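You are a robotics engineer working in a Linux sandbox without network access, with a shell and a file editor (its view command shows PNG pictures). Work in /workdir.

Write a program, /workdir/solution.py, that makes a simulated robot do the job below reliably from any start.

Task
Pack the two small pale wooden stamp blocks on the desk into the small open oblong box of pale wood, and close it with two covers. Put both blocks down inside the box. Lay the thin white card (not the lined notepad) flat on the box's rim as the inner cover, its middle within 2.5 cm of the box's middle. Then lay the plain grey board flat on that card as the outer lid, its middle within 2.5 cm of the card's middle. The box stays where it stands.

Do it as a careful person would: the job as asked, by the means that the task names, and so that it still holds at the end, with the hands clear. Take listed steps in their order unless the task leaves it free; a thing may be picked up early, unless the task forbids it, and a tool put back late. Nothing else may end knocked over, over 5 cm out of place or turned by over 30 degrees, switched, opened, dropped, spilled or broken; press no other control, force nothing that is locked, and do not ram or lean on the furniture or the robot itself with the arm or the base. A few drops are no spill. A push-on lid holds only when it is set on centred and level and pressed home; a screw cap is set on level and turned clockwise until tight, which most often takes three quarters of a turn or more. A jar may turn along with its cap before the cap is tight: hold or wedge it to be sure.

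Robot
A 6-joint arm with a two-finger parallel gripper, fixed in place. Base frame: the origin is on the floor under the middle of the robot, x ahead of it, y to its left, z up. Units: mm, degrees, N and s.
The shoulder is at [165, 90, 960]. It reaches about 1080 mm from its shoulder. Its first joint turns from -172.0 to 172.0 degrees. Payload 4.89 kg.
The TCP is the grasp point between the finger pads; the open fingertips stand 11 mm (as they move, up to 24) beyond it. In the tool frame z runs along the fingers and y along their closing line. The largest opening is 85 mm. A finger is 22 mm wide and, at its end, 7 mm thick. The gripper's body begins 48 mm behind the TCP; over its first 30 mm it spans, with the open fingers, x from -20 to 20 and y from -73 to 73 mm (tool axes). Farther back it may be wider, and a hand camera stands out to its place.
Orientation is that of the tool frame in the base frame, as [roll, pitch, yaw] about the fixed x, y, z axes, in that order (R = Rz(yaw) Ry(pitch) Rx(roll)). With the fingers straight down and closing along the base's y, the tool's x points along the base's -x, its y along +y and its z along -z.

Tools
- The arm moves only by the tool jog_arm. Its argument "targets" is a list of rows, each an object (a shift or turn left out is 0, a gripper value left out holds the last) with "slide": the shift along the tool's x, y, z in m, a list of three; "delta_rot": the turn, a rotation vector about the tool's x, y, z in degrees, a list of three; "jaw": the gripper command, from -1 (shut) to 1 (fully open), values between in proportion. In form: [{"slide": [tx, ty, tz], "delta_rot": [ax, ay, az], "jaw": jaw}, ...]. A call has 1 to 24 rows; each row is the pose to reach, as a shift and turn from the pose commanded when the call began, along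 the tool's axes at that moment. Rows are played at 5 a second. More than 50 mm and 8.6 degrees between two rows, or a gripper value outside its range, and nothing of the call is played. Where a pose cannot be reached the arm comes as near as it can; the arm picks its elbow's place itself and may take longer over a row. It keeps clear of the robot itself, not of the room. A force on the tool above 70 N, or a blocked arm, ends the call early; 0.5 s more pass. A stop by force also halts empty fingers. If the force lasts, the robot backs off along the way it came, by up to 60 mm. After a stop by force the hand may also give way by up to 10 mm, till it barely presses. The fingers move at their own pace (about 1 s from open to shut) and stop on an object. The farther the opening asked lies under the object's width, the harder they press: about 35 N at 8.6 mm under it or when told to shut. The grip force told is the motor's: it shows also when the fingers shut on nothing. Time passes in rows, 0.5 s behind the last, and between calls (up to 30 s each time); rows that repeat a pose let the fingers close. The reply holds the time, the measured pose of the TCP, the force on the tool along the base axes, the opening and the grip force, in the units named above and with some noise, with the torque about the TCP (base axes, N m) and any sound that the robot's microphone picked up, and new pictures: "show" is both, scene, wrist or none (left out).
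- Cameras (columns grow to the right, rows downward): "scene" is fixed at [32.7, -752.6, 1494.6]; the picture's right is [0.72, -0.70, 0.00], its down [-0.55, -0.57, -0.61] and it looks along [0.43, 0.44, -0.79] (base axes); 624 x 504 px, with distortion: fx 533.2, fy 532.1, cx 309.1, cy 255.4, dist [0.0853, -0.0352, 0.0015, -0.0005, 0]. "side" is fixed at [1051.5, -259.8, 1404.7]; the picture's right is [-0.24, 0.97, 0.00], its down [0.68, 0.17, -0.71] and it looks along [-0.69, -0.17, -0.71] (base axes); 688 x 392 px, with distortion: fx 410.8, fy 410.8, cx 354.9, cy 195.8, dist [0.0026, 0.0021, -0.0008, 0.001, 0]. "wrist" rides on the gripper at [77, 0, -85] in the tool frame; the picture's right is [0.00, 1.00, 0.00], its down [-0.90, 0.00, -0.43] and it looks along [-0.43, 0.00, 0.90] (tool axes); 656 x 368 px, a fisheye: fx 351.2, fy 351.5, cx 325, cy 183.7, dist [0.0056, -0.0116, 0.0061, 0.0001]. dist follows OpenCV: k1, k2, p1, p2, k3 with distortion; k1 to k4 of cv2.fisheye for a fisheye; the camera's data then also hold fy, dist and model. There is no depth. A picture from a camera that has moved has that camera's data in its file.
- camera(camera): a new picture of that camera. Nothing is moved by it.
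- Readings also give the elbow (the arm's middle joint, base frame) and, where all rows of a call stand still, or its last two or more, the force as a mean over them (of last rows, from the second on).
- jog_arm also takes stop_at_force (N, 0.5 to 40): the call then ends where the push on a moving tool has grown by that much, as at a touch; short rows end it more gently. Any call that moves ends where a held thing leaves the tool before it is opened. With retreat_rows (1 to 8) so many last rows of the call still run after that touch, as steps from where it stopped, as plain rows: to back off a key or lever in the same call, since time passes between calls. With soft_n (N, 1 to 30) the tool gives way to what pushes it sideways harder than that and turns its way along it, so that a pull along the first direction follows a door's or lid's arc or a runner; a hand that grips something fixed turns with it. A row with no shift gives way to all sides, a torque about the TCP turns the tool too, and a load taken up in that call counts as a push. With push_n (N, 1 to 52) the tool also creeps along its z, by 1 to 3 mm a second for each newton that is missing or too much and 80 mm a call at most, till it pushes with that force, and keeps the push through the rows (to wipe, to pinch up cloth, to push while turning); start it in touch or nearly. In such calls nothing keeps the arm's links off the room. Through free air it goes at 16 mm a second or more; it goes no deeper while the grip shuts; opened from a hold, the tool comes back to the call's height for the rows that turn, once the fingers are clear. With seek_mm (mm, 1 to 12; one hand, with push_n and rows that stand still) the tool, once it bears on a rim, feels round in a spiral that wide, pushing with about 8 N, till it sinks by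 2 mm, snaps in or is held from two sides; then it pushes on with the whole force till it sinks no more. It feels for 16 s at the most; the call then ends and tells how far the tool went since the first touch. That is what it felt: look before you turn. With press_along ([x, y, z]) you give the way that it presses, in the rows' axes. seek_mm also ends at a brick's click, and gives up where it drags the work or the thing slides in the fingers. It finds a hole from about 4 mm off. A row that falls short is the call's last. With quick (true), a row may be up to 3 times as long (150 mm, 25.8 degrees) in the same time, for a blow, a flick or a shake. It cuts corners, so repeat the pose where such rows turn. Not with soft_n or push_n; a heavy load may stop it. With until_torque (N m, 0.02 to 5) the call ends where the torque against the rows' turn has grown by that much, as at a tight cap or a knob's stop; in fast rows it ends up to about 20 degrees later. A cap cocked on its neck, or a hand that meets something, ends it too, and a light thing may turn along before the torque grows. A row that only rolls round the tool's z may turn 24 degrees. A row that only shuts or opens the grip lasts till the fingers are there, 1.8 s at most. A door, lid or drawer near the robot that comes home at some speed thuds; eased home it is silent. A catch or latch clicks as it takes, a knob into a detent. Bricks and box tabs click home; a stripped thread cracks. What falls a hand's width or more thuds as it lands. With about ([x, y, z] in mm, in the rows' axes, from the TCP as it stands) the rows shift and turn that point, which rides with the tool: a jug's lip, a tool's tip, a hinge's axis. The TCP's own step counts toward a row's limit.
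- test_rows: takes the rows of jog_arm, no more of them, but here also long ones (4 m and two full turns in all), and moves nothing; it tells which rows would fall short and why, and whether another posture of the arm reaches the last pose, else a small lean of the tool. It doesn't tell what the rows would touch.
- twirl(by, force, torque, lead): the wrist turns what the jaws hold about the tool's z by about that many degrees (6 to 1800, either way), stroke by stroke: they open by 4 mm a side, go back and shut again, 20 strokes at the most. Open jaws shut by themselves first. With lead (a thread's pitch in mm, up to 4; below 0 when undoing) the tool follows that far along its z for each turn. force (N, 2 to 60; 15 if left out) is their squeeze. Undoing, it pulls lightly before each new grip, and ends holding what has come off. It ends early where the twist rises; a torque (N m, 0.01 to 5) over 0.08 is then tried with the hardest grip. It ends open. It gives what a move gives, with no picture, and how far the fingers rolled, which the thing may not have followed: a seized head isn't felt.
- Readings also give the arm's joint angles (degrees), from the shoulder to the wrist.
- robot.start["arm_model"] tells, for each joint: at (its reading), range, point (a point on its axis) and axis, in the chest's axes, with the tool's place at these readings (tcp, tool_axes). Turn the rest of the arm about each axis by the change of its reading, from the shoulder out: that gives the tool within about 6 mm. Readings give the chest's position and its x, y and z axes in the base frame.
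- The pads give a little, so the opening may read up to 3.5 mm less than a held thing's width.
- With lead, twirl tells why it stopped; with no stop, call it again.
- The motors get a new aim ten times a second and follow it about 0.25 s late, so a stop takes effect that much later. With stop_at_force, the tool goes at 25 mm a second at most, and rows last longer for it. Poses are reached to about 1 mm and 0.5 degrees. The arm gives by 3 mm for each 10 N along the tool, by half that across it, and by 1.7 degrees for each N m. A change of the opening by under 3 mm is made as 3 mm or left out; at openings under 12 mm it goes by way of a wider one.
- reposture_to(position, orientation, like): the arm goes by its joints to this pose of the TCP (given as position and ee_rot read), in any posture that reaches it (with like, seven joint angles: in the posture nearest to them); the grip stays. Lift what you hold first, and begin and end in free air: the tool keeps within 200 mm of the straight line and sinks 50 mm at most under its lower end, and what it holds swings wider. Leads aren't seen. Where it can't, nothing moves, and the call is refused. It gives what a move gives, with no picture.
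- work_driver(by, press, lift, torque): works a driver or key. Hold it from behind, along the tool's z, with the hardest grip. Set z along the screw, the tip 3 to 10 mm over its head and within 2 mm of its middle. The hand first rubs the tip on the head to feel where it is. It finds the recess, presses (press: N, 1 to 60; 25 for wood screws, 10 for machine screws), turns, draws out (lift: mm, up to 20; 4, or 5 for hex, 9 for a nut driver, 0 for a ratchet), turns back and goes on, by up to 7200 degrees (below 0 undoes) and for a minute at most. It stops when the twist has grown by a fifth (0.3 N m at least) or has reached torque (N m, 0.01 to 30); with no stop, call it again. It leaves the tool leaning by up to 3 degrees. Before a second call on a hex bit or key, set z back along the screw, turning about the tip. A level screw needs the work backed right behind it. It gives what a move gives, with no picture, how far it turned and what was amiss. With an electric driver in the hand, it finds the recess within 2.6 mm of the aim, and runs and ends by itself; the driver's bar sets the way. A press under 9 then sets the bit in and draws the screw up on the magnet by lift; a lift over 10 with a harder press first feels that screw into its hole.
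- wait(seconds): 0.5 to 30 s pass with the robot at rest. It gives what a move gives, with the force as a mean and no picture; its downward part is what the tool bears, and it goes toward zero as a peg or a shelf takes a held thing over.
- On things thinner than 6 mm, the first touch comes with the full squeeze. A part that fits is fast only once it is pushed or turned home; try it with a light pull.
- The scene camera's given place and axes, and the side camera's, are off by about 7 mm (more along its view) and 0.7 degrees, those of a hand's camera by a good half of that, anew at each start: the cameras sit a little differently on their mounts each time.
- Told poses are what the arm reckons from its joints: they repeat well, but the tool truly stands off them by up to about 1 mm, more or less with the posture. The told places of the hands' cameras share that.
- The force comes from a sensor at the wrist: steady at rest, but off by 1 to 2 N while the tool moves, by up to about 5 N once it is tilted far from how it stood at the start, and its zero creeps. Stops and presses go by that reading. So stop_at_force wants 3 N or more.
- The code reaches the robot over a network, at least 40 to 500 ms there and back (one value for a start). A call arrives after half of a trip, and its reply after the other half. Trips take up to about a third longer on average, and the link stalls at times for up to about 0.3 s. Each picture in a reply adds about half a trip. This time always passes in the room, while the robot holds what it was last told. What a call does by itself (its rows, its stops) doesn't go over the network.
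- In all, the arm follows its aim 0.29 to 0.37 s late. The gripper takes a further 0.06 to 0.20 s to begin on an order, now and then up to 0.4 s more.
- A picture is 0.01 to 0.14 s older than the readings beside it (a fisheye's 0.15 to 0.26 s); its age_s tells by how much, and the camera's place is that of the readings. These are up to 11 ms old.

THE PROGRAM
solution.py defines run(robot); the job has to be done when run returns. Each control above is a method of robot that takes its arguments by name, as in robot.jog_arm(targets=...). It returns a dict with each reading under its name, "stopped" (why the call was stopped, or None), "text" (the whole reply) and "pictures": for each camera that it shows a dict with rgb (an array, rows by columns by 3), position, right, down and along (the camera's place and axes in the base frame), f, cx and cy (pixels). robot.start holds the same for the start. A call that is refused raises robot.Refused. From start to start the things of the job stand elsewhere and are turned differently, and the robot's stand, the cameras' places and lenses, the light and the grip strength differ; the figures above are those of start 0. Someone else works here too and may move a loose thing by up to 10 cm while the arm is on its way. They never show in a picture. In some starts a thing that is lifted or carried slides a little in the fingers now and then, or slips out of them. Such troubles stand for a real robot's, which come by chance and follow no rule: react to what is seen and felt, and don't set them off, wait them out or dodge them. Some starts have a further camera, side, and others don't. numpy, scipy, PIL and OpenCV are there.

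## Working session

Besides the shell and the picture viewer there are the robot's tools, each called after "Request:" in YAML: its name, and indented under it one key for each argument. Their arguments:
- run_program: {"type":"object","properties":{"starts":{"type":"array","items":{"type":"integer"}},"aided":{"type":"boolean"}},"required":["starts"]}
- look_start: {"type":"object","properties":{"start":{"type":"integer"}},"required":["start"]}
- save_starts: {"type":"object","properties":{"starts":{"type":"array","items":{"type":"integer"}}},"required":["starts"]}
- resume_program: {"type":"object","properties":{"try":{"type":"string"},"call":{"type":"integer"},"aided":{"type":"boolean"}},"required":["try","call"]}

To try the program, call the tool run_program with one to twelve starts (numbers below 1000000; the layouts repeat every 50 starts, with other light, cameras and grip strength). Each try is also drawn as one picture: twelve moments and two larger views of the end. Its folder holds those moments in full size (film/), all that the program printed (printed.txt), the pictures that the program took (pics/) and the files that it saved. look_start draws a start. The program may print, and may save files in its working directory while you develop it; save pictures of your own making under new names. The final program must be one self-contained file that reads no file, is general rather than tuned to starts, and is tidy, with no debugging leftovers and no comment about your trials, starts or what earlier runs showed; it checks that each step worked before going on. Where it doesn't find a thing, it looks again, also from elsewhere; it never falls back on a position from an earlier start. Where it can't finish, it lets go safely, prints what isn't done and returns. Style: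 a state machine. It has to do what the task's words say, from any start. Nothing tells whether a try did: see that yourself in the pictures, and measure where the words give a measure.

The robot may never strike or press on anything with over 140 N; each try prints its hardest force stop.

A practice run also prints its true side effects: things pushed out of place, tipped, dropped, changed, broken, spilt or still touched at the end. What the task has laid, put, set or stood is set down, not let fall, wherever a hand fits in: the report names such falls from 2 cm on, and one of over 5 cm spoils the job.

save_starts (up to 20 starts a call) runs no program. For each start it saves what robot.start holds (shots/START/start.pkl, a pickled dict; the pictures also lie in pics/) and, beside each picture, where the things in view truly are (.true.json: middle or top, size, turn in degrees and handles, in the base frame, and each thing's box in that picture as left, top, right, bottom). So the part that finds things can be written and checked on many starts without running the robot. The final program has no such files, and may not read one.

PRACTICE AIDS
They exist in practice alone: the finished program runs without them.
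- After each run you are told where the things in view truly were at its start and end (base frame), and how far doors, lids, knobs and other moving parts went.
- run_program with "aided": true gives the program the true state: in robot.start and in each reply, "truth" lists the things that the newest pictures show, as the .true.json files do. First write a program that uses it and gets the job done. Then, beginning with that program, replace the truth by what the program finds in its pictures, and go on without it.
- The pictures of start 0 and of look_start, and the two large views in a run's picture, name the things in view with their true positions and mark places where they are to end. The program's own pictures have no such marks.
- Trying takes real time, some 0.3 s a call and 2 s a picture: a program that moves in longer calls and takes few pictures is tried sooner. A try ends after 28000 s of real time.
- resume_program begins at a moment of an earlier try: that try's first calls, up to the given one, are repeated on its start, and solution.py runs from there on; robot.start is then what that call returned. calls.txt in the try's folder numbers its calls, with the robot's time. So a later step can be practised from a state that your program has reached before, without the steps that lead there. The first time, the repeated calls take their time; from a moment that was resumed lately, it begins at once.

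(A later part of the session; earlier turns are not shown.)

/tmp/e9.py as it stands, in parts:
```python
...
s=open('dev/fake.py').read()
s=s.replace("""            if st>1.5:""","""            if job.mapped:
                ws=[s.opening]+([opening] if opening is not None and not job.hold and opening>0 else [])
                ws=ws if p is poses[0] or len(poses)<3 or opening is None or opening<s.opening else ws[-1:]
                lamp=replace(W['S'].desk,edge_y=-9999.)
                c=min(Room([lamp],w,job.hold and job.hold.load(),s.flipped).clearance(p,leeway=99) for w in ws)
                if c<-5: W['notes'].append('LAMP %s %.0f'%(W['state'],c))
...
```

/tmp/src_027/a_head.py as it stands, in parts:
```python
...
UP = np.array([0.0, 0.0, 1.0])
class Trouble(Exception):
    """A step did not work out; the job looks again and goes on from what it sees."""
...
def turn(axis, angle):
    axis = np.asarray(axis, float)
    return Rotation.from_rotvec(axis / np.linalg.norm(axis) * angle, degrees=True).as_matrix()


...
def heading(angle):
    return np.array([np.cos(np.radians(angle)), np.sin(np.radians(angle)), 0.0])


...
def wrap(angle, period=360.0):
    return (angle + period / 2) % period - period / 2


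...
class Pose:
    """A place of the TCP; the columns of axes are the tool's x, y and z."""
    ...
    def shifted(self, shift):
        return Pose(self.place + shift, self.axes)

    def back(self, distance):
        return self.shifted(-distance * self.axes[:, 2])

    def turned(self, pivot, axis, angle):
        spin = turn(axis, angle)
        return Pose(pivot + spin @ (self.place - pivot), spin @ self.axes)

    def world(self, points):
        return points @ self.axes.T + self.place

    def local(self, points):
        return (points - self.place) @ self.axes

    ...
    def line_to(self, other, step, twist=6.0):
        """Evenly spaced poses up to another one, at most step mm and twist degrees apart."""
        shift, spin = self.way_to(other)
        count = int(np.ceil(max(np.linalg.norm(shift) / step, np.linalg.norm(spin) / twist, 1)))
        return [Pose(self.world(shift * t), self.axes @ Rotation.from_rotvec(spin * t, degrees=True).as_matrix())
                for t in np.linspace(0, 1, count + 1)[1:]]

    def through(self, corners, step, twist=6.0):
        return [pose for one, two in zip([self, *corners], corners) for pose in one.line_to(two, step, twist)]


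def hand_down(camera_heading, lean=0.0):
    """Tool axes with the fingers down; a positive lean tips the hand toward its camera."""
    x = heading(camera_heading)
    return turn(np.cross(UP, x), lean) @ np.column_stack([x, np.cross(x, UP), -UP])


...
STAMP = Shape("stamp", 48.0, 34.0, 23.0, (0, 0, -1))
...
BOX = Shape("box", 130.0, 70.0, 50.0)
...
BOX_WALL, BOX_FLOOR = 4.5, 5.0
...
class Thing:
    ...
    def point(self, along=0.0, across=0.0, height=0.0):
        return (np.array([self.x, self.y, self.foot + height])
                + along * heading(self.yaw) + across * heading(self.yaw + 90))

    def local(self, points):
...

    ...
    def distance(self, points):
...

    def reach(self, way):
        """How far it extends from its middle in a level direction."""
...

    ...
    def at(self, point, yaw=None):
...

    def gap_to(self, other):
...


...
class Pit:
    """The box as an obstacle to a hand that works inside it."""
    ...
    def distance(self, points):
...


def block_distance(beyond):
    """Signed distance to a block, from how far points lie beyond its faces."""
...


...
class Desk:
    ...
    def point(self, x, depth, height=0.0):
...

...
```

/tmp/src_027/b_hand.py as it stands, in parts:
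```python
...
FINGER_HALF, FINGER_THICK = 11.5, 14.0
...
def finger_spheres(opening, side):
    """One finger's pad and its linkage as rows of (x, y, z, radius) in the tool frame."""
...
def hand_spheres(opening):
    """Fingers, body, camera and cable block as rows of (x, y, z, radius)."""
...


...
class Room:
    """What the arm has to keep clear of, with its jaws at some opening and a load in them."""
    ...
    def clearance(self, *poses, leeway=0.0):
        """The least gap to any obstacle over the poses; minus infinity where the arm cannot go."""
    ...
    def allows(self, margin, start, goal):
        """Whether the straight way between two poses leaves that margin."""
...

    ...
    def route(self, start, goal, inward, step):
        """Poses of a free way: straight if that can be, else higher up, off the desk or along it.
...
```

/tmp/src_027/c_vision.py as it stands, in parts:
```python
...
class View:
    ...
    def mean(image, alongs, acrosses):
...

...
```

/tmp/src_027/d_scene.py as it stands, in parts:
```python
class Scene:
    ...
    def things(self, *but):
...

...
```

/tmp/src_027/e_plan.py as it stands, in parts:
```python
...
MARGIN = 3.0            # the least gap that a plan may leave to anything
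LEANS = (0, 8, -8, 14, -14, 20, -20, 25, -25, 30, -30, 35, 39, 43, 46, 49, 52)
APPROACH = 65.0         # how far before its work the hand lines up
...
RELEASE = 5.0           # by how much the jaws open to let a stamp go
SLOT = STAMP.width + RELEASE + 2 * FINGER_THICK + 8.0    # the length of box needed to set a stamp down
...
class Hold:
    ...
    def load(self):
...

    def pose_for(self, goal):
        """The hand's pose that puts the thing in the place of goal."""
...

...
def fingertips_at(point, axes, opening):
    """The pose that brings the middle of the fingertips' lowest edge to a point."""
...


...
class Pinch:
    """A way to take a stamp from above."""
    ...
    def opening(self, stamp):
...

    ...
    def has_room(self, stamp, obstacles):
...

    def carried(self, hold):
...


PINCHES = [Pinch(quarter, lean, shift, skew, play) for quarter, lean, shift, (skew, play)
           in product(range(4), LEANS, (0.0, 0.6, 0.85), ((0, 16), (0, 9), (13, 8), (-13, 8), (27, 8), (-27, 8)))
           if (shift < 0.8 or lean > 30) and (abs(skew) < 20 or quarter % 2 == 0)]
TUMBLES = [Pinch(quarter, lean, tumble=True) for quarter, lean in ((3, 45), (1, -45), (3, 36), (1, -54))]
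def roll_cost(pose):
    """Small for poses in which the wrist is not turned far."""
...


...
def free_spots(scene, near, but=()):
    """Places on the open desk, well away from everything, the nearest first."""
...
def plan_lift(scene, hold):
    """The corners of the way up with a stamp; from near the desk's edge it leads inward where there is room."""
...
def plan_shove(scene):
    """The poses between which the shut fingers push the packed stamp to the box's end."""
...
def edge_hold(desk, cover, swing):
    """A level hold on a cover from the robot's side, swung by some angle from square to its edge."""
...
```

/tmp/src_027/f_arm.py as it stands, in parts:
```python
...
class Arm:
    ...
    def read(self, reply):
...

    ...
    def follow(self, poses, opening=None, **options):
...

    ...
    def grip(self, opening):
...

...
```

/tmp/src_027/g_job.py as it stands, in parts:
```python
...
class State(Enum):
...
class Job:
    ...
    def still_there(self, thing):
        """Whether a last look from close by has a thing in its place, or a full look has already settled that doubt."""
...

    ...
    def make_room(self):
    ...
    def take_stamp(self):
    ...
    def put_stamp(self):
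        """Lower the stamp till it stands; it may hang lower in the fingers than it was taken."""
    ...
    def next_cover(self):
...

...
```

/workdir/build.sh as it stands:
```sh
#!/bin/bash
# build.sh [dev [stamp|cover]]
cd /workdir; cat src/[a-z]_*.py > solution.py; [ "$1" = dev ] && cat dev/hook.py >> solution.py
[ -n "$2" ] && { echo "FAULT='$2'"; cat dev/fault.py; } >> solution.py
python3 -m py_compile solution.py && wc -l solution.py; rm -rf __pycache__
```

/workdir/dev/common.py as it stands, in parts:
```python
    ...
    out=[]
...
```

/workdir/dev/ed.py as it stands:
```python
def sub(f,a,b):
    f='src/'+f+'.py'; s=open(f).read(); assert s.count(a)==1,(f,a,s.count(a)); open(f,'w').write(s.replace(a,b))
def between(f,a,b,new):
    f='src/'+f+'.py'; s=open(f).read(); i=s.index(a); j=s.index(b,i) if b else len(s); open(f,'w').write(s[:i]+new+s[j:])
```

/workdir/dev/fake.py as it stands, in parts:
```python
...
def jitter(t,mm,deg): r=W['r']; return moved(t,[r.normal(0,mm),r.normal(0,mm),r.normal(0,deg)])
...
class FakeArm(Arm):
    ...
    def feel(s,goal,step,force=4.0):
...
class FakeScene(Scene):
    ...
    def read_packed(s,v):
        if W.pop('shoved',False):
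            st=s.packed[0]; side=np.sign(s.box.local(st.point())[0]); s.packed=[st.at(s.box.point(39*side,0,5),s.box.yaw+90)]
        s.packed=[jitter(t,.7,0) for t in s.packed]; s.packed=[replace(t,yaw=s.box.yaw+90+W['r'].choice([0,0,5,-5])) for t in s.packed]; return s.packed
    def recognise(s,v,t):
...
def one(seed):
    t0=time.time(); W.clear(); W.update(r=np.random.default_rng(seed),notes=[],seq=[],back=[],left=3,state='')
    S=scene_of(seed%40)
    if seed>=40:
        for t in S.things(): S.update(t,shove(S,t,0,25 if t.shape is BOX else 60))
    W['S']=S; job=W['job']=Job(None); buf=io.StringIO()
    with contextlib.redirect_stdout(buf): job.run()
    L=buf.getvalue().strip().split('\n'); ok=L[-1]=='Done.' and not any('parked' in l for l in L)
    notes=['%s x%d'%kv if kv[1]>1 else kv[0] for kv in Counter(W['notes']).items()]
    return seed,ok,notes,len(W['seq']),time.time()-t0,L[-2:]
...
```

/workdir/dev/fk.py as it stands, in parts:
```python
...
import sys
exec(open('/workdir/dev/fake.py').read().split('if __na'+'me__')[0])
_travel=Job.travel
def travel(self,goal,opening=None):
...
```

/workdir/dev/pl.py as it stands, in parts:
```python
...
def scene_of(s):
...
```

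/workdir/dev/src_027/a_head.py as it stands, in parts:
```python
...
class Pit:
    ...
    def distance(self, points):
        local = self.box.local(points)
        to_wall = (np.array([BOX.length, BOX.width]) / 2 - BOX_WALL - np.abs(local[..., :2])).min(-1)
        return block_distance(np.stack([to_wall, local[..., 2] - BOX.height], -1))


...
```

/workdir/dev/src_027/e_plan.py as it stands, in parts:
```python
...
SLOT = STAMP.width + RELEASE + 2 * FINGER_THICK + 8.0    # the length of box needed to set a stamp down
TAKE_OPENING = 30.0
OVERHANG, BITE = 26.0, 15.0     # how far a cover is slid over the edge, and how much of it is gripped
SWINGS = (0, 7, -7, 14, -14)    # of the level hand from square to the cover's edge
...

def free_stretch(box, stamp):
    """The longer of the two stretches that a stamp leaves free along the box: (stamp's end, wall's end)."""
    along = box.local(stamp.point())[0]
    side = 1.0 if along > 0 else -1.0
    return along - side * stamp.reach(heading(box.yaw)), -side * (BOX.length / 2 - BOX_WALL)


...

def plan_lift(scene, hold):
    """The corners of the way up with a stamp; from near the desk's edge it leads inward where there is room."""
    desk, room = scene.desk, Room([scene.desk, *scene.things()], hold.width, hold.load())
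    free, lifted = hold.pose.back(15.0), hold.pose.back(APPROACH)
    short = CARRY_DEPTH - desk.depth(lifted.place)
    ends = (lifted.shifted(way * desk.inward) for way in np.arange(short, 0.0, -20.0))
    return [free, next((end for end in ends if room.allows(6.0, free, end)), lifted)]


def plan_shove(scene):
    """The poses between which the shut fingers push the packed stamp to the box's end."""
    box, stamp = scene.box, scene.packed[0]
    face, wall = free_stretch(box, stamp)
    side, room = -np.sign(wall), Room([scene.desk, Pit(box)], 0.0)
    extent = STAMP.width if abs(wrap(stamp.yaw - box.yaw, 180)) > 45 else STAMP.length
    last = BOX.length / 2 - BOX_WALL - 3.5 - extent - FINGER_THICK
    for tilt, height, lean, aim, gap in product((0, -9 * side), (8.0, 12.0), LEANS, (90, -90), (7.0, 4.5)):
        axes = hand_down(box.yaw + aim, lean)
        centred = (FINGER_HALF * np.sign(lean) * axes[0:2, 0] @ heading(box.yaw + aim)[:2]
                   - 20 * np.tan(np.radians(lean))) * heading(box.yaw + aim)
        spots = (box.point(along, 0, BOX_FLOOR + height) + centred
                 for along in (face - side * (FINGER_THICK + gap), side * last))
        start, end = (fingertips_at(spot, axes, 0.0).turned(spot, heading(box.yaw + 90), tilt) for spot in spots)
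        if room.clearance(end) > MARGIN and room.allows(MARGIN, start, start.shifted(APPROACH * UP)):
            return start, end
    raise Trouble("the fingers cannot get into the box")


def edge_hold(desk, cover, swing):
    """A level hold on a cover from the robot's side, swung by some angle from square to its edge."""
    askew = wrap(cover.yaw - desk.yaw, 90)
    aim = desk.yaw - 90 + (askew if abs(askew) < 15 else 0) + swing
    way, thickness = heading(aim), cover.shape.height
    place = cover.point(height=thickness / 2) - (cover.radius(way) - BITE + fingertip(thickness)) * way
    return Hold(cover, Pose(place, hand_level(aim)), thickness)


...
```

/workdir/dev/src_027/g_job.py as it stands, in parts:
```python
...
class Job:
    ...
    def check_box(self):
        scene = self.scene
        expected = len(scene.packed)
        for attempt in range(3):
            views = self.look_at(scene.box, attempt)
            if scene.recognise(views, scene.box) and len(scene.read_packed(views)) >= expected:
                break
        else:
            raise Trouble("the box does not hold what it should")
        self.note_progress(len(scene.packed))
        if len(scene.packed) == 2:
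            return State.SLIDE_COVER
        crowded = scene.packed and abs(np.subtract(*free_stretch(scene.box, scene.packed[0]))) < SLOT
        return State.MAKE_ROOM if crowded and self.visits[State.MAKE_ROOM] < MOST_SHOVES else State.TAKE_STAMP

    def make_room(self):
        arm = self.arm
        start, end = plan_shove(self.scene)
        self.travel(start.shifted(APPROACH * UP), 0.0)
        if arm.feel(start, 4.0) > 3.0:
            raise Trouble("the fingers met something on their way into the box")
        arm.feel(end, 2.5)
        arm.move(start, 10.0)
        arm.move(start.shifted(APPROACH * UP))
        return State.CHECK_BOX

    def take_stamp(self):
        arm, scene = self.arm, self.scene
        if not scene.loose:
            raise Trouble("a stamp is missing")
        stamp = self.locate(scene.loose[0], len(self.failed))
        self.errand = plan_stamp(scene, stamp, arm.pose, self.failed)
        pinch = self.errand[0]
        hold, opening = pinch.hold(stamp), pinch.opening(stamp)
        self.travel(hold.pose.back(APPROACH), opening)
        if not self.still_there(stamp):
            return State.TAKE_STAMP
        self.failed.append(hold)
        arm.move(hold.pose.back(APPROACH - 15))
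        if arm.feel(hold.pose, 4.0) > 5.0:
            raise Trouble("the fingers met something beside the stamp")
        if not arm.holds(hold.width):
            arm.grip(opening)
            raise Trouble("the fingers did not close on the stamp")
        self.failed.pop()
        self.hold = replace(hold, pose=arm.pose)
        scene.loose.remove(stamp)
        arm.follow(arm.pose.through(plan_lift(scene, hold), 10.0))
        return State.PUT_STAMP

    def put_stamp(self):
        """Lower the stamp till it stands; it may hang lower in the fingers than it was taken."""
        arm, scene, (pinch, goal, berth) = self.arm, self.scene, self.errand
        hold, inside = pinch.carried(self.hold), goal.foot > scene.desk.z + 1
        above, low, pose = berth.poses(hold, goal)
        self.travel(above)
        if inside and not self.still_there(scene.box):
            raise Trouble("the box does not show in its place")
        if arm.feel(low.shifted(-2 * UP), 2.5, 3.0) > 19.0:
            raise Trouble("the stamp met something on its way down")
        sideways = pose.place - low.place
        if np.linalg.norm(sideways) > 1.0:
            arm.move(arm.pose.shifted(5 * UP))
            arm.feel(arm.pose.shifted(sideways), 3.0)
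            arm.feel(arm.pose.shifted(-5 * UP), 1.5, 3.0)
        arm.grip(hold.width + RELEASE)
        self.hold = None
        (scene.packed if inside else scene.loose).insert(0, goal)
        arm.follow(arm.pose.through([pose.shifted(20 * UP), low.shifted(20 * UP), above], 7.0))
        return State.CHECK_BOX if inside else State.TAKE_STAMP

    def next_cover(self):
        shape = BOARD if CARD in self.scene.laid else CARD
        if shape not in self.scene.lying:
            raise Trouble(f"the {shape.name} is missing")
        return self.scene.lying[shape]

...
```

```bash
cd /workdir; export OMP_NUM_THREADS=1; cat > /tmp/u3.py <<'E'
exec(open('/workdir/dev/pl.py').read().split('if __na'+'me__')[0])
S=scene_of(44); d=S.desk; box=S.box
far,near=sorted(S.loose,key=lambda t:t.y)
st=near.at(near.point(),95)
A,C=heading(box.yaw),heading(box.yaw+90)
def who(pose,w,ob):
    sp=hand_spheres(w); dist=ob.distance(pose.world(sp[:,:3]))-sp[:,3]; i=dist.argmin()
    return '%.1f@%s'%(dist[i],sp[i,:3].round().astype(int).tolist())
for along,tilt in ((33,26),(20,20),(6,14),(-20,0),(-20,5)):
  print('== along',along,'tilt',tilt)
  for lean,h in ((14,6),(20,6),(25,6),(30,6),(30,12),(35,12),(39,15)):
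    hold=Pinch(0,lean).hold(st)
    g=hold.thing.at(box.point(along,0,5+h),box.yaw+90)
    p=hold.pose_for(g).turned(box.point(along-17,0,5+h),C,-tilt)
    print('  lean',lean,'h',h,'lamp',who(p,39,d),'box',who(p,39,Pit(box)),'| +20: lamp',who(p.shifted(20*turn(C,-tilt)@UP),39,d),'back20',who(p.back(20),39,d),who(p.back(20),39,Pit(box)))
E
time python3 /tmp/u3.py
```

```text
== along 33 tilt 26
  lean 14 h 6 lamp -4.0@[-8, 60, -73] box 5.4@[8, -46, -28] | +20: lamp -26.3@[-8, 60, -73] back20 -23.8@[-8, 60, -73] 11.2@[12, -34, -3]
  lean 20 h 6 lamp -3.2@[-8, 60, -73] box 1.4@[8, -46, -28] | +20: lamp -21.5@[-8, 60, -73] back20 -17.6@[-8, 60, -73] 7.8@[12, -34, -3]
  lean 25 h 6 lamp -1.7@[-8, 60, -73] box -1.8@[8, -46, -28] | +20: lamp -17.4@[-8, 60, -73] back20 -12.1@[-8, 60, -73] 5.1@[12, -34, -3]
  lean 30 h 6 lamp 0.4@[-8, 60, -73] box -4.8@[8, -46, -28] | +20: lamp -13.2@[-8, 60, -73] back20 -6.4@[-8, 60, -73] 2.6@[12, -34, -3]
  lean 30 h 12 lamp -5.6@[-8, 60, -73] box -3.3@[8, -46, -28] | +20: lamp -12.8@[-8, 60, -73] back20 -7.5@[-8, 56, -58] 4.1@[12, -34, -3]
  lean 35 h 12 lamp -2.9@[-8, 60, -73] box -6.3@[8, -46, -28] | +20: lamp -8.7@[-8, 60, -73] back20 -4.6@[-8, 56, -58] 1.3@[12, -34, -3]
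  lean 39 h 15 lamp -3.3@[-8, 60, -73] box -5.1@[8, -46, -28] | +20: lamp -8.8@[-8, 56, -58] back20 -3.3@[-8, 56, -58] 2.5@[12, -34, -3]
== along 20 tilt 20
  lean 14 h 6 lamp -2.5@[0, 0, -100] box 6.9@[8, -46, -28] | +20: lamp -28.4@[-8, 60, -73] back20 -25.9@[-8, 60, -73] 12.3@[12, -34, -3]
  lean 20 h 6 lamp -0.0@[-8, 60, -73] box 2.8@[8, -46, -28] | +20: lamp -23.5@[-8, 60, -73] back20 -19.3@[-8, 60, -73] 8.8@[12, -34, -3]
  lean 25 h 6 lamp 1.5@[-8, 60, -73] box -0.6@[8, -46, -28] | +20: lamp -19.1@[-8, 60, -73] back20 -13.5@[-8, 60, -73] 5.7@[12, -34, -3]
  lean 30 h 6 lamp 3.7@[-8, 60, -73] box -4.1@[8, -46, -28] | +20: lamp -14.5@[-8, 60, -73] back20 -7.4@[-8, 60, -73] 2.7@[12, -34, -3]
  lean 30 h 12 lamp -2.3@[-8, 60, -73] box 1.1@[8, -46, -28] | +20: lamp -14.3@[-8, 60, -73] back20 -7.3@[-8, 60, -73] 7.2@[12, -34, -3]
  lean 35 h 12 lamp 0.5@[-8, 60, -73] box -1.4@[8, -46, -28] | +20: lamp -9.8@[-8, 60, -73] back20 -1.8@[-8, 56, -58] 4.7@[12, -34, -3]
  lean 39 h 15 lamp 0.3@[-8, 60, -73] box -0.3@[8, -46, -28] | +20: lamp -6.2@[-8, 60, -73] back20 -0.9@[-8, 56, -58] 4.8@[12, -34, 7]
== along 6 tilt 14
  lean 14 h 6 lamp -2.4@[0, 0, -100] box 6.0@[8, -46, -28] | +20: lamp -29.5@[-8, 60, -73] back20 -26.8@[-8, 60, -73] 13.5@[12, -34, 7]
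  lean 20 h 6 lamp 2.4@[0, 0, -100] box 5.2@[8, -46, -28] | +20: lamp -24.3@[-8, 60, -73] back20 -13.7@[-8, 60, -73] 10.6@[12, -34, -3]
  lean 25 h 6 lamp 6.1@[-8, 60, -73] box 2.7@[8, -46, -28] | +20: lamp -13.3@[-8, 60, -73] back20 -11.5@[-8, 60, -73] 7.7@[12, -34, -3]
  lean 30 h 6 lamp 8.3@[-8, 60, -73] box -0.3@[8, -46, -28] | +20: lamp -11.1@[-8, 60, -73] back20 -7.6@[-8, 60, -73] 4.7@[12, -34, -3]
  lean 30 h 12 lamp 2.3@[-8, 60, -73] box 5.3@[8, -38, -25] | +20: lamp -14.8@[-8, 60, -73] back20 -7.6@[-8, 60, -73] 7.7@[12, -34, 7]
  lean 35 h 12 lamp 5.3@[-8, 60, -73] box 2.7@[8, -30, -22] | +20: lamp -10.1@[-8, 60, -73] back20 -1.3@[-8, 60, -73] 6.0@[12, -34, 7]
  lean 39 h 15 lamp 5.1@[-8, 60, -73] box 3.5@[8, -30, -22] | +20: lamp -6.3@[-8, 60, -73] back20 3.4@[-8, 56, -58] 5.0@[12, -34, 7]
== along -20 tilt 0
  lean 14 h 6 lamp -7.8@[0, 0, -100] box 7.0@[12, -34, -3] | +20: lamp -7.5@[0, 0, -100] back20 -5.4@[0, 0, -100] 7.0@[0, -34, 17]
  lean 20 h 6 lamp -2.3@[0, 0, -100] box 7.0@[12, -34, 7] | +20: lamp -2.4@[0, 0, -100] back20 1.1@[0, 0, -100] 7.0@[12, -34, 17]
  lean 25 h 6 lamp 3.1@[0, 0, -100] box 6.7@[8, 30, -22] | +20: lamp 1.7@[-8, 60, -73] back20 3.6@[-8, 60, -73] 7.0@[0, -34, 17]
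  lean 30 h 6 lamp 7.6@[-48, 9, -86] box 4.0@[8, 30, -22] | +20: lamp 4.1@[-8, 60, -73] back20 6.7@[-8, 60, -73] 7.0@[12, -34, 17]
  lean 30 h 12 lamp 7.6@[-48, 9, -86] box 7.0@[12, -34, 17] | +20: lamp -1.9@[-8, 60, -73] back20 0.7@[-8, 60, -73] 7.0@[12, -34, 17]
  lean 35 h 12 lamp 11.0@[-48, 9, -86] box 6.9@[8, 30, -22] | +20: lamp 1.1@[-8, 60, -73] back20 5.4@[-8, 60, -73] 7.0@[12, -34, 17]
  lean 39 h 15 lamp 14.3@[-48, 9, -86] box 3.3@[83, 0, -98] | +20: lamp 1.0@[-8, 60, -73] back20 8.6@[-8, 60, -73] 7.0@[12, -34, 17]
== along -20 tilt 5
  lean 14 h 6 lamp 2.5@[0, 0, -100] box 3.6@[-12, -34, -3] | +20: lamp -7.1@[-8, 60, -73] back20 -6.5@[-8, 60, -73] 3.6@[-12, -34, 17]
  lean 20 h 6 lamp 7.4@[0, 0, -100] box 3.5@[-12, -34, -3] | +20: lamp -6.1@[-8, 60, -73] back20 -4.9@[-8, 60, -73] 3.5@[-12, -34, 17]
  lean 25 h 6 lamp 12.0@[0, 0, -100] box 3.5@[12, -34, -13] | +20: lamp -4.6@[-8, 60, -73] back20 -2.7@[-8, 60, -73] 3.5@[12, -34, 7]
  lean 30 h 6 lamp 17.2@[0, 0, -100] box 2.9@[8, -30, -22] | +20: lamp -2.2@[-8, 60, -73] back20 1.1@[-8, 60, -73] 3.6@[12, -34, 7]
  lean 30 h 12 lamp 11.7@[-8, 60, -73] box 4.1@[-12, -34, 7] | +20: lamp -8.2@[-8, 60, -73] back20 -3.6@[-8, 60, -73] 4.4@[12, -34, 17]
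  lean 35 h 12 lamp 14.7@[-8, 60, -73] box 4.0@[-12, -34, 7] | +20: lamp -5.0@[-8, 60, -73] back20 3.9@[-8, 60, -73] 4.3@[0, -34, 17]
  lean 39 h 15 lamp 15.0@[-8, 60, -73] box 4.6@[12, -34, -3] | +20: lamp -2.0@[-8, 60, -73] back20 8.8@[-8, 60, -73] 4.6@[12, -34, 17]
real	0m0.346s
user	0m0.321s
sys	0m0.024s
```

```bash
cd /workdir; export OMP_NUM_THREADS=1
cat > /tmp/u4.py <<'E'
exec(open('/workdir/dev/pl.py').read().split('if __na'+'me__')[0])
S=scene_of(44); d=S.desk; box=S.box
far,near=sorted(S.loose,key=lambda t:t.y)
st=near.at(near.point(),95)
A,C=heading(box.yaw),heading(box.yaw+90)
_pd=Pit.distance
Pit.distance=lambda s,p: np.maximum(_pd(s,p),s.box.distance(p))
def ways(hold,pose,packed):
    R0=Room([d,Pit(box),*packed],39); R1=Room([d,Pit(box),*packed],39,hold.load())
    c=R0.clearance(pose)
    if c<2.5: return None
    out=[]
    for up,back in ((18,0),(12,0),(6,0)):
      free=pose.shifted(up*UP); c0=R0.clearance(pose,free)
      if c0<2: continue
      for rise,al,ac,lean,tilt in product((50,58),(0,-13,-26),(0,8,16),(0,12,24,36),(0,10)):
        piv=hold_mid(hold,pose)
        ab=pose.turned(piv,A,-lean).turned(piv,C,tilt).shifted(rise*UP+al*A+ac*C)
        if ab.world(hold.load())[:,2].min()-box.top<4 or R1.clearance(ab)<2: continue
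        out.append((round(min(c0,R1.clearance(*free.line_to(ab,6))),1),up,rise,al,ac,lean,tilt))
    return round(c,1),sorted(out)[::-1][:1]
def hold_mid(hold,pose): return pose.world(hold.pose.local(hold.thing.point(height=11.5)))
f=lambda r:(float(r[0]),[tuple(float(x) for x in o) for o in r[1]])
for along,packed in ((33,[]),(20,[]),(6,[]),(-4,[]),(-21,[st.at(box.point(37,0,5),95)])):
  print('== along',along); rows=[]
  for lean,shift,h in product((25,30,35,39,43,46,49),(0,-.25,-.5),(3,6,10,14)):
    hold=Pinch(0,lean,shift).hold(st)
    g=hold.thing.at(box.point(along,0,5+h),box.yaw+90)
    r=ways(hold,hold.pose_for(g),packed)
    if r: rows.append((r[1][0][0] if r[1] else -9,'  lean %d shift %.2f h %d'%(lean,shift,h),*f(r)))
  for r in sorted(rows,key=lambda r:-r[0])[:5]: print(*r[1:])
E
time python3 /tmp/u4.py
```

```text
== along 33
== along 20
== along 6
== along -4
  lean 43 shift 0.00 h 14 4.4 [(4.4, 18.0, 58.0, 0.0, 8.0, 24.0, 10.0)]
  lean 46 shift -0.25 h 14 4.2 [(4.2, 18.0, 58.0, 0.0, 8.0, 24.0, 10.0)]
  lean 49 shift -0.50 h 14 3.8 [(3.8, 18.0, 58.0, 0.0, 8.0, 24.0, 10.0)]
  lean 46 shift 0.00 h 14 3.3 [(3.3, 18.0, 58.0, 0.0, 8.0, 24.0, 10.0)]
  lean 49 shift -0.50 h 10 2.9 [(2.9, 18.0, 58.0, 0.0, 8.0, 24.0, 10.0)]
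== along -21
  lean 35 shift 0.00 h 14 6.0 [(6.0, 12.0, 50.0, 0.0, 8.0, 36.0, 0.0)]
  lean 35 shift -0.25 h 14 6.0 [(6.0, 12.0, 50.0, 0.0, 8.0, 36.0, 10.0)]
  lean 39 shift 0.00 h 14 6.0 [(6.0, 12.0, 58.0, 0.0, 8.0, 36.0, 0.0)]
  lean 39 shift -0.25 h 14 6.0 [(6.0, 12.0, 58.0, 0.0, 8.0, 36.0, 10.0)]
  lean 35 shift -0.25 h 10 6.0 [(5.9, 12.0, 58.0, 0.0, 8.0, 36.0, 0.0)]
real	0m32.593s
user	0m32.523s
sys	0m0.048s
```

```bash
cd /workdir; export OMP_NUM_THREADS=1; cat > /tmp/u5.py <<'E'
exec(open('/workdir/dev/pl.py').read().split('if __na'+'me__')[0])
S=scene_of(44); d=S.desk; box=S.box
A,C=heading(box.yaw),heading(box.yaw+90)
_pd=Pit.distance
Pit.distance=lambda s,p: np.maximum(_pd(s,p),s.box.distance(p))
for face in (10,15,20):
 for h in (6,9,12):
  rows=[]
  for lean,w,y0,tilt,skew,aim in product((0,14,20,25,30,35,39,43,46,49,52),(0,15,30),(-12,-8,-4,0,4),(0,6,12,18,24),(0,-12,12),(90,)):
    ax=hand_down(box.yaw+aim+skew,lean)
    ax=turn(C,-tilt)@ax
    pads=finger_spheres(w,1)[0][:,:3]; pads=np.vstack([pads,pads*[1,-1,1]])@ax.T
    loc=pads@np.stack([A,C,UP],1); low=loc[:,2].min()
    touch=loc[loc[:,2]<low+23-h]
    k=touch[:,0].argmax(); front=touch[touch[:,0]>touch[k,0]-1]
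    place=box.point(face-touch[k,0],y0-front[:,1].mean(),5+h-low)
    p=Pose(place,ax); a,b=Room([d],w).clearance(p),Room([Pit(box)],w).clearance(p)
    rows.append((round(min(a,b),1),round(a,1),round(b,1),lean,w,y0,tilt,skew))
  print('face',face,'h',h,*[tuple(float(x) for x in r) for r in sorted(rows)[::-1][:2]])
  print('      skew0',*[tuple(float(x) for x in r) for r in sorted(r for r in rows if r[7]==0 and abs(r[5])<=4)[::-1][:2]])
E
time python3 /tmp/u5.py
```

```text
face 10 h 6 (7.5, 10.0, 7.5, 20.0, 0.0, -4.0, 12.0, 12.0) (7.1, 7.2, 7.1, 25.0, 0.0, 0.0, 12.0, 0.0)
      skew0 (7.1, 7.2, 7.1, 25.0, 0.0, 0.0, 12.0, 0.0) (5.2, 5.2, 5.9, 0.0, 0.0, 4.0, 18.0, 0.0)
face 10 h 9 (7.8, 9.2, 7.8, 14.0, 0.0, 4.0, 18.0, 0.0) (7.3, 10.9, 7.3, 25.0, 0.0, 4.0, 12.0, 12.0)
      skew0 (7.8, 9.2, 7.8, 14.0, 0.0, 4.0, 18.0, 0.0) (6.7, 7.9, 6.7, 14.0, 0.0, 0.0, 18.0, 0.0)
face 10 h 12 (10.2, 12.1, 10.2, 14.0, 0.0, -12.0, 18.0, 12.0) (8.9, 15.8, 8.9, 20.0, 0.0, 0.0, 18.0, 12.0)
      skew0 (7.8, 7.8, 8.9, 20.0, 0.0, 0.0, 18.0, 0.0) (7.5, 7.7, 7.5, 25.0, 15.0, 0.0, 12.0, 0.0)
face 15 h 6 (6.8, 8.6, 6.8, 20.0, 0.0, 0.0, 18.0, 0.0) (6.2, 10.2, 6.2, 20.0, 0.0, 4.0, 18.0, 0.0)
      skew0 (6.8, 8.6, 6.8, 20.0, 0.0, 0.0, 18.0, 0.0) (6.2, 10.2, 6.2, 20.0, 0.0, 4.0, 18.0, 0.0)
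face 15 h 9 (7.4, 7.4, 8.0, 14.0, 15.0, 0.0, 18.0, 0.0) (7.3, 7.4, 7.3, 0.0, 0.0, 4.0, 24.0, 0.0)
      skew0 (7.4, 7.4, 8.0, 14.0, 15.0, 0.0, 18.0, 0.0) (7.3, 7.4, 7.3, 0.0, 0.0, 4.0, 24.0, 0.0)
face 15 h 12 (10.0, 11.0, 10.0, 20.0, 0.0, 0.0, 18.0, 12.0) (9.0, 11.7, 9.0, 14.0, 0.0, 4.0, 24.0, 0.0)
      skew0 (9.0, 11.7, 9.0, 14.0, 0.0, 4.0, 24.0, 0.0) (8.9, 9.0, 8.9, 20.0, 15.0, 0.0, 18.0, 0.0)
face 20 h 6 (8.2, 11.0, 8.2, 20.0, 0.0, 0.0, 18.0, 12.0) (6.7, 6.7, 8.6, 14.0, 0.0, 0.0, 18.0, 12.0)
      skew0 (6.3, 7.4, 6.3, 0.0, 0.0, 4.0, 24.0, 0.0) (6.3, 6.6, 6.3, 0.0, 0.0, 0.0, 24.0, 0.0)
face 20 h 9 (8.2, 8.2, 8.4, 14.0, 15.0, 0.0, 18.0, 12.0) (7.7, 11.1, 7.7, 14.0, 0.0, 4.0, 24.0, 0.0)
      skew0 (7.7, 11.1, 7.7, 14.0, 0.0, 4.0, 24.0, 0.0) (6.7, 13.8, 6.7, 20.0, 0.0, 0.0, 24.0, 0.0)
face 20 h 12 (10.3, 11.4, 10.3, 14.0, 0.0, 0.0, 24.0, 12.0) (10.2, 12.7, 10.2, 14.0, 0.0, 4.0, 24.0, 12.0)
      skew0 (8.2, 10.1, 8.2, 20.0, 0.0, 0.0, 24.0, 0.0) (7.1, 7.1, 10.3, 14.0, 0.0, 4.0, 24.0, 0.0)
real	0m16.747s
user	0m16.639s
sys	0m0.075s
```

```bash
cd /workdir; for s in 100 122; do n=$(grep -n "== make_room" runs/024_start$s/log.txt | head -1 | cut -d: -f1); sed -n "$((n-1)),$((n+17))p" runs/024_start$s/log.txt | cut -c1-150 | sed 's/q\[.*\]//'; done; tail -12 runs/024_start100/solution.py | cut -c1-200
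```

```text
  packed stamp@(723,-439,740,y95) s1.00 e(-0.3 0.7 0.0)
== make_room call 41 t 117.2
   plan_shove [-0.16 -0.01 -0.99]
   #42 jog n2  t120 p[752.4, -437.8, 933.2] F[0.5, -0.4, 0.0] w0.0  
   #43 jog n15  t124 p[763.9, -434.0, 840.5] F[0.7, -1.0, 0.5] w0.0  
   #44 jog n18 {'stop_at_force': 4.0} t129 p[763.7, -434.0, 775.7] F[0.1, -1.3, 0.0] w0.0  
      truth wooden stamp ([693.0, -442.0, 751.0], 99.0, 0)
   #45 jog n18 {'stop_at_force': 4.0} t133 p[723.5, -437.8, 774.9] F[0.7, -0.8, -0.6] w0.0  
      truth wooden stamp ([692.0, -442.0, 751.0], 99.0, 0)
   #46 jog n6  t135 p[764.0, -433.7, 776.3] F[0.2, -0.8, 0.2] w0.0  
   #47 jog n5  t137 p[764.2, -434.2, 839.9] F[0.8, -1.0, -0.1] w0.0  
== check_box call 47 t 136.7
   #48 jog n15  t142 p[752.5, -437.6, 934.0] F[0.5, 0.1, -0.9] w85.2  
   #49 camera
  recognise box box@(728,-437,735,y5) s0.93 e(-0.7 1.7 -0.1)
  packed stamp@(693,-442,740,y100) s0.99 e(0.5 0.1 0.9)
== take_stamp call 49 t 141.8
   #50 jog n24  t148 p[584.5, -475.7, 873.7] F[0.7, -0.1, 0.1] w85.2  
   #51 jog n4  t150 p[570.1, -517.1, 866.8] F[0.3, -0.2, -0.1] w85.2  
  packed stamp@(569,-570,740,y95) s0.98 e(1.7 0.2 -0.2)
== make_room call 44 t 126.8
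   plan_shove [ 0.16  0.01 -0.99]
   #45 jog n2  t130 p[546.7, -557.5, 919.2] F[0.0, -0.1, -0.4] w0.0  
   #46 jog n9  t133 p[527.6, -574.7, 841.2] F[0.1, 0.4, 0.2] w0.0  
   #47 jog n18 {'stop_at_force': 4.0} t137 p[527.1, -575.4, 775.9] F[0.1, 0.0, 0.4] w0.0  
   #48 jog n17 {'stop_at_force': 4.0} t141 p[566.1, -570.8, 775.7] F[-0.3, 0.1, 0.1] w0.0  
      truth wooden stamp ([597.0, -568.0, 751.0], -85.0, 0)
      truth wooden box ([567.0, -570.0, 760.0], 5.0, 0)
   #49 jog n5  t143 p[527.4, -575.0, 776.5] F[0.4, 0.0, 0.3] w0.0  
   #50 jog n5  t145 p[527.3, -574.7, 841.0] F[-0.3, 0.0, -0.1] w0.0  
== check_box call 50 t 145.0
   #51 jog n9  t149 p[546.6, -556.7, 919.4] F[0.0, -0.4, -0.5] w84.8  
   #52 camera
  recognise box box@(568,-571,735,y5) s0.99 e(0.5 -1.4 -0.1)
  packed stamp@(597,-567,740,y95) s1.00 e(0.3 0.6 -0.1)
== make_room call 52 t 148.7
   plan_shove [ 0.18 -0.49 -0.86]
   #53 jog n2  t152 p[546.6, -556.7, 919.4] F[0.0, -0.4, -0.3] w0.0  
_spyfn('plan_stamp',lambda r:r and r[0])
_wrap(Scene,'confirm',lambda s,r,v,t:_log('  confirm',t.shape.name,r))
_spyfn('plan_slide',lambda r:(r[0].pose.place.round(),r[1].round(),r[0].width,r[0].pose.axes[:,2].round(2),round(bearing(r[0].pose.axes[:,0]))))
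_spyfn('plan_lay',lambda r:(r[0].place.round(1),r[0].axes[:,2].round(2),r[1]))
def run(robot):
    t0=_tm.time(); job=_JOB[0]=Job(_Spy(robot))
    try: job.run()
    except Exception: _log(_tb.format_exc()); print(_tb.format_exc()[-600:])
    _log('SEQ',*_SEQ); print(' '.join(_SEQ),'| t %.0f calls %d pics %d real %.0f'%(_NOW[0],_CALLS[0],len(_VIEWS),_tm.time()-t0))
    _pk.dump(_VIEWS,open('views.pkl','wb'))
_spyfn('plan_stamp',lambda r:('TILT',r[2].tilt))
_spyfn('plan_shove',lambda r:r[0].axes[:,2].round(2))
```

```bash
cd /workdir; export OMP_NUM_THREADS=1; diff -r src dev/src_027 && echo same; python3 - <<'E'
exec(open('dev/ed.py').read())
sub('a_head','''        return block_distance(np.stack([to_wall, local[..., 2] - BOX.height], -1))
''','''        return np.maximum(block_distance(np.stack([to_wall, local[..., 2] - BOX.height], -1)),
                          self.box.distance(points))
''')
sub('e_plan','''TAKE_OPENING = 30.0
''','''SIDESTEPS = [(aside, 0, 0) for aside in (0, 26, -26)]       # ways down: (shift along the jaws, roll, tilt)
DODGES = sorted(product((0, 26, -26), (0, 24, -24, 36, -36), (0, 10, -10, 18, -18)), key=np.linalg.norm)
TAKE_OPENING = 30.0
''')
between('e_plan','def free_stretch(','def plan_lift(','''def lamp_end(scene):
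    """1 or -1: the end of the box that is nearer to the lamp."""
    return np.copysign(1.0, (scene.desk.shade - scene.box.xy) @ heading(scene.box.yaw)[:2])


def free_stretch(scene):
    """The stretch along the box that is left for the second stamp: (first stamp's end, wall's end)."""
    box, stamp = scene.box, scene.packed[0]
    along = box.local(stamp.point())[0]
    side = np.copysign(1.0, along + 8.0 * lamp_end(scene))
    return along - side * stamp.reach(heading(box.yaw)), -side * (BOX.length / 2 - BOX_WALL)


def slots(scene, cramped):
    """Spots in the box at which to let a stamp go, the best first.

    The first stamp goes toward the lamp, which leaves the hand the freer end.
    """
    if scene.packed:
        face, wall = free_stretch(scene)
        alongs = [(face + wall) / 2 + shift for shift in (0.0, -3.0 * np.sign(wall))]
    else:
        alongs = lamp_end(scene) * np.array([6, -3] if cramped else [6])
    heights = (0, 3, 6, 10, 14) if cramped else (0, 3, 6)
    return [scene.box.point(along, 0, BOX_FLOOR + height) for height, along in product(heights, alongs)]


def plan_descent(obstacles, opening, load, pose, ground, dodges):
    """The corners of a free way down to a pose just over a point on the ground, or None.

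    Beside the lamp the hand has to come in from the side, or to straighten up as it sinks.
    """
    lift, jaws = 20.0 - max(pose.world(load)[:, 2].min() - ground[2], 0) / 2, pose.axes[:, 1]
    free, room = pose.shifted(lift * UP), Room(obstacles, opening, load)
    if Room(obstacles, opening).clearance(pose, free) > MARGIN:
        for aside, roll, tilt in dodges:
            above = free.turned(ground, jaws, roll).turned(ground, np.cross(UP, jaws), tilt)
            beside, above = free.shifted(aside * jaws), above.shifted(aside * jaws + (APPROACH - lift) * UP)
            if room.allows(MARGIN, above, beside) and room.allows(MARGIN, beside, free):
                return [above, beside, free, pose] if aside else [above, free, pose]
    return None


def plan_set_down(scene, hold, spots, dodges):
    """(goal, way down) for the held stamp at the first of the spots that the hand gets to, or None.

    A stamp that is still tipped goes where it can be righted.
    """
    box, load = scene.box, hold.load()
    others = [scene.desk, Pit(box), *(thing for thing in scene.things(box) if thing.gap_to(hold.thing) > 0)]
    for spot in spots:
        inside = box.distance(spot) < 0
        ground = np.array([*spot[:2], box.foot + BOX_FLOOR]) if inside else spot
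        goals = [hold.thing.at(spot, box.yaw + yaw) for yaw in ((90, -90) if inside else (90, -90, 0, 180))]
        for goal in sorted(goals[:2], key=lambda place: roll_cost(hold.pose_for(place))) + goals[2:]:
            way = plan_descent(others, hold.width + RELEASE, load, hold.pose_for(goal), ground, dodges)
            if way and (goal.shape is STAMP or sum(pinch.has_room(goal, others) for pinch in TUMBLES) > 1):
                return goal, way
    return None


def plan_stamp(scene, stamp, start, failed):
    """(pinch, goal, way down) for a stamp: into the box if one pinch serves at both ends, else to a free spot.

    A tipped stamp is righted first.  A pinch whose fingers come down where those of
    two failed holds did is the last choice.
    """
    roomy, cramped = (slots(scene, False), SIDESTEPS), (slots(scene, True), DODGES)
    aside = [spot for spot in free_spots(scene, stamp.xy, [stamp]) if stamp.distance(spot) > 5], SIDESTEPS[:1]
    choices = []
    for pinch in PINCHES if stamp.shape is STAMP else PINCHES + TUMBLES:
        hold = pinch.hold(stamp)
        failures = sum(old.thing.gap_to(stamp) < 10 and old.width == hold.width for old in failed) // 2
        cost = abs(pinch.lean) + roll_cost(hold.pose) + 45 * pinch.shift + 3 * abs(pinch.skew) - pinch.play
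        choices.append((failures, not pinch.tumble, cost, pinch, aside))
        if stamp.shape is STAMP and hold.width == STAMP.width and not pinch.skew:
            choices += [(failures, False, cost, pinch, roomy), (failures, False, cost + 100, pinch, cramped)]
    for *_, pinch, destination in sorted(choices, key=lambda choice: choice[:3]):
        if pinch.has_room(stamp, [scene.desk, *scene.things(stamp)]):
            hold, room = pinch.hold(stamp), Room([scene.desk, *scene.things()], pinch.opening(stamp))
            set_down = plan_set_down(scene, pinch.carried(hold), *destination)
            if set_down and room.route(start, hold.pose.back(APPROACH), scene.desk.inward, 40.0):
                return pinch, *set_down
    raise Trouble("the hand cannot get at a stamp")


''')
between('e_plan','def plan_shove(','def edge_hold(','''def plan_shove(scene):
    """(way down, last pose) for the shut fingers to push the packed stamp to the box's end.

    Under the lamp the hand tips back more and more as it pushes.
    """
    box, stamp = scene.box, scene.packed[0]
    face, wall = free_stretch(scene)
    side, obstacles = -np.sign(wall), [scene.desk, Pit(box), *scene.loose]
    extent = STAMP.width if abs(wrap(stamp.yaw - box.yaw, 180)) > 45 else STAMP.length
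    last = BOX.length / 2 - BOX_WALL - 3.5 - extent - FINGER_THICK
    for tilts, height, lean, aim, gap in product(SHOVE_TILTS, (8.0, 12.0), LEANS, (90, -90), (7.0, 4.5)):
        axes = hand_down(box.yaw + aim, lean)
        centred = (FINGER_HALF * np.sign(lean) * axes[0:2, 0] @ heading(box.yaw + aim)[:2]
                   - 20 * np.tan(np.radians(lean))) * heading(box.yaw + aim)
        spots = [box.point(along, 0, BOX_FLOOR + height + tilt / 8) + centred
                 for along, tilt in zip((face - side * (FINGER_THICK + gap), side * last), tilts)]
        start, end = (fingertips_at(spot, axes, 0.0).turned(spot, heading(box.yaw + 90), -side * tilt)
                      for spot, tilt in zip(spots, tilts))
        if Room(obstacles, 0.0).allows(MARGIN, end, start):
            way = plan_descent(obstacles, 0.0, start.local(spots[:1]), start, spots[0], DODGES if tilts[1] else [(0, 0, 0)])
            if way:
                return way, end
    raise Trouble("the fingers cannot get into the box")


''')
sub('e_plan','''TAKE_OPENING = 30.0
''','''SHOVE_TILTS = ((0, 0), (0, 10), (0, 18), (0, 24), (9, 24), (18, 24))    # at its start and at its end
TAKE_OPENING = 30.0
''')
sub('g_job','abs(np.subtract(*free_stretch(scene.box, scene.packed[0]))) < SLOT','abs(np.subtract(*free_stretch(scene))) < SLOT')
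between('g_job','    def make_room(self):','    def take_stamp(self):','''    def make_room(self):
        arm = self.arm
        way, end = plan_shove(self.scene)
        self.travel(way[0], 0.0)
        if any(arm.feel(corner, 4.0, 5.0) > 3.0 for corner in way[1:]):
            raise Trouble("the fingers met something on their way into the box")
        arm.feel(end, 2.5)
        arm.follow(arm.pose.through(way[::-1], 10.0))
        return State.CHECK_BOX

''')
between('g_job','    def put_stamp(self):','    def next_cover(self):','''    def put_stamp(self):
        """Lower the stamp till it stands; it may hang lower in the fingers than it was taken."""
        arm, scene, (_, goal, way) = self.arm, self.scene, self.errand
        inside = goal.foot > scene.desk.z + 1
        spare = goal.foot - scene.desk.z - BOX_FLOOR * inside
        self.travel(way[0])
        if inside and not self.still_there(scene.box):
            raise Trouble("the box does not show in its place")
        if (any(arm.feel(corner, 2.5, 5.0) > 3.0 for corner in way[1:-1])
                or arm.feel(way[-1].shifted(-2 * UP), 2.5, 3.0) + spare > 19.0):
            raise Trouble("the stamp met something on its way down")
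        arm.grip(self.hold.width + RELEASE)
        self.hold = None
        (scene.packed if inside else scene.loose).insert(0, goal)
        arm.follow(arm.pose.through(way[-2::-1], 7.0))
        return State.CHECK_BOX if inside else State.TAKE_STAMP

''')
E
python3 - <<'E'
import re
s=open('/workdir/dev/fake.py').read()
s=s.replace("side=np.sign(s.box.local(st.point())[0]); s.packed=[st.at(s.box.point(39*side,0,5)","side=-np.sign(free_stretch(s)[1]); s.packed=[st.at(s.box.point(37*side,0,5)")
s=s.replace("s.packed=[jitter(t,.7,0) for t in s.packed]","s.packed=[replace(jitter(t,.7,0),foot=s.box.foot+5) for t in s.packed]")
s=s.replace("S=scene_of(seed%40)\n    if seed>=40:","S=scene_of(seed%50)\n    if seed>=50 and seed<10000:")
open('/workdir/dev/fake.py','w').write(s)
E
./build.sh dev; time timeout 500 python3 dev/fk.py 44,10044,10094,10144 0 2>&1 | cut -c1-240 | tail -30
```

```text
same
1907 solution.py
44 False  the box, second stamp in the box, card on the box, board on the card.
   MD CB TS PS TS PS TS PS TS PS TS PS TS PS TS PS TS PS TS PS TS PS
   shade [ 688. -692.] edge -460 sorter -7 box(594,-675,y5) card(448,-530,y0) board(243,-525,y90) stamp(400,-669,y95) stamp(558,-926,y74)
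   23.0(346,-705,y12) q1 l0 sk0->(360,-669,734) 23.0(359,-670,y95) q0 l0 sk0->(400,-669,734) 23.0(400,-669,y95) q0 l0 sk0->(360,-669,734) 23.0(360,-669,y95) q0 l0 sk0->(400,-669,734)

10044 False  the box, second stamp in the box, card on the box, board on the card.
   MD CB TS PS TS PS TS PS TS PS TS PS TS PS TS PS TS PS TS PS TS PS
   shade [ 687. -696.] edge -463 sorter -8 box(594,-676,y5) card(448,-530,y0) board(243,-525,y90) stamp(380,-672,y95) stamp(558,-926,y74)
   23.0(345,-706,y11) q1 l0 sk0->(340,-672,735) 23.0(340,-673,y95) q0 l0 sk0->(380,-672,735) 23.0(381,-673,y95) q0 l0 sk0->(420,-672,735) 23.0(420,-673,y95) q0 l0 sk0->(380,-672,735)

10094 True Done.
   MD CB TS PS CB MR CB TS PS TS PS CB SC SC TC LC CC SC SC TC LC CC
   shade [ 694. -691.] edge -462 sorter -6 box(595,-676,y5) card(596,-672,y6) board(597,-665,y96) stamp(574,-677,y90) stamp(633,-673,y90)
   23.0(345,-705,y12) q0 l46 sk0->(600,-675,754) 23.0(558,-927,y74) q1 l46 sk-13->(440,-671,735) 23.0(441,-671,y95) q0 l43 sk0->(574,-678,754)

10144 False  the box, second stamp in the box, card on the box, board on the card.
   MD CB TS PS TS PS TS PS TS PS TS PS TS PS TS PS TS PS TS PS TS PS
   shade [ 687. -694.] edge -459 sorter -6 box(593,-676,y5) card(448,-530,y0) board(243,-525,y90) stamp(400,-669,y95) stamp(558,-926,y74)
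   23.0(345,-705,y12) q1 l0 sk0->(360,-669,735) 23.0(361,-669,y95) q0 l0 sk0->(400,-669,735) 23.0(400,-668,y94) q0 l0 sk0->(360,-669,735) 23.0(360,-669,y95) q0 l0 sk0->(400,-669,735)

real	1m50.864s
user	1m50.639s
sys	0m0.074s
```

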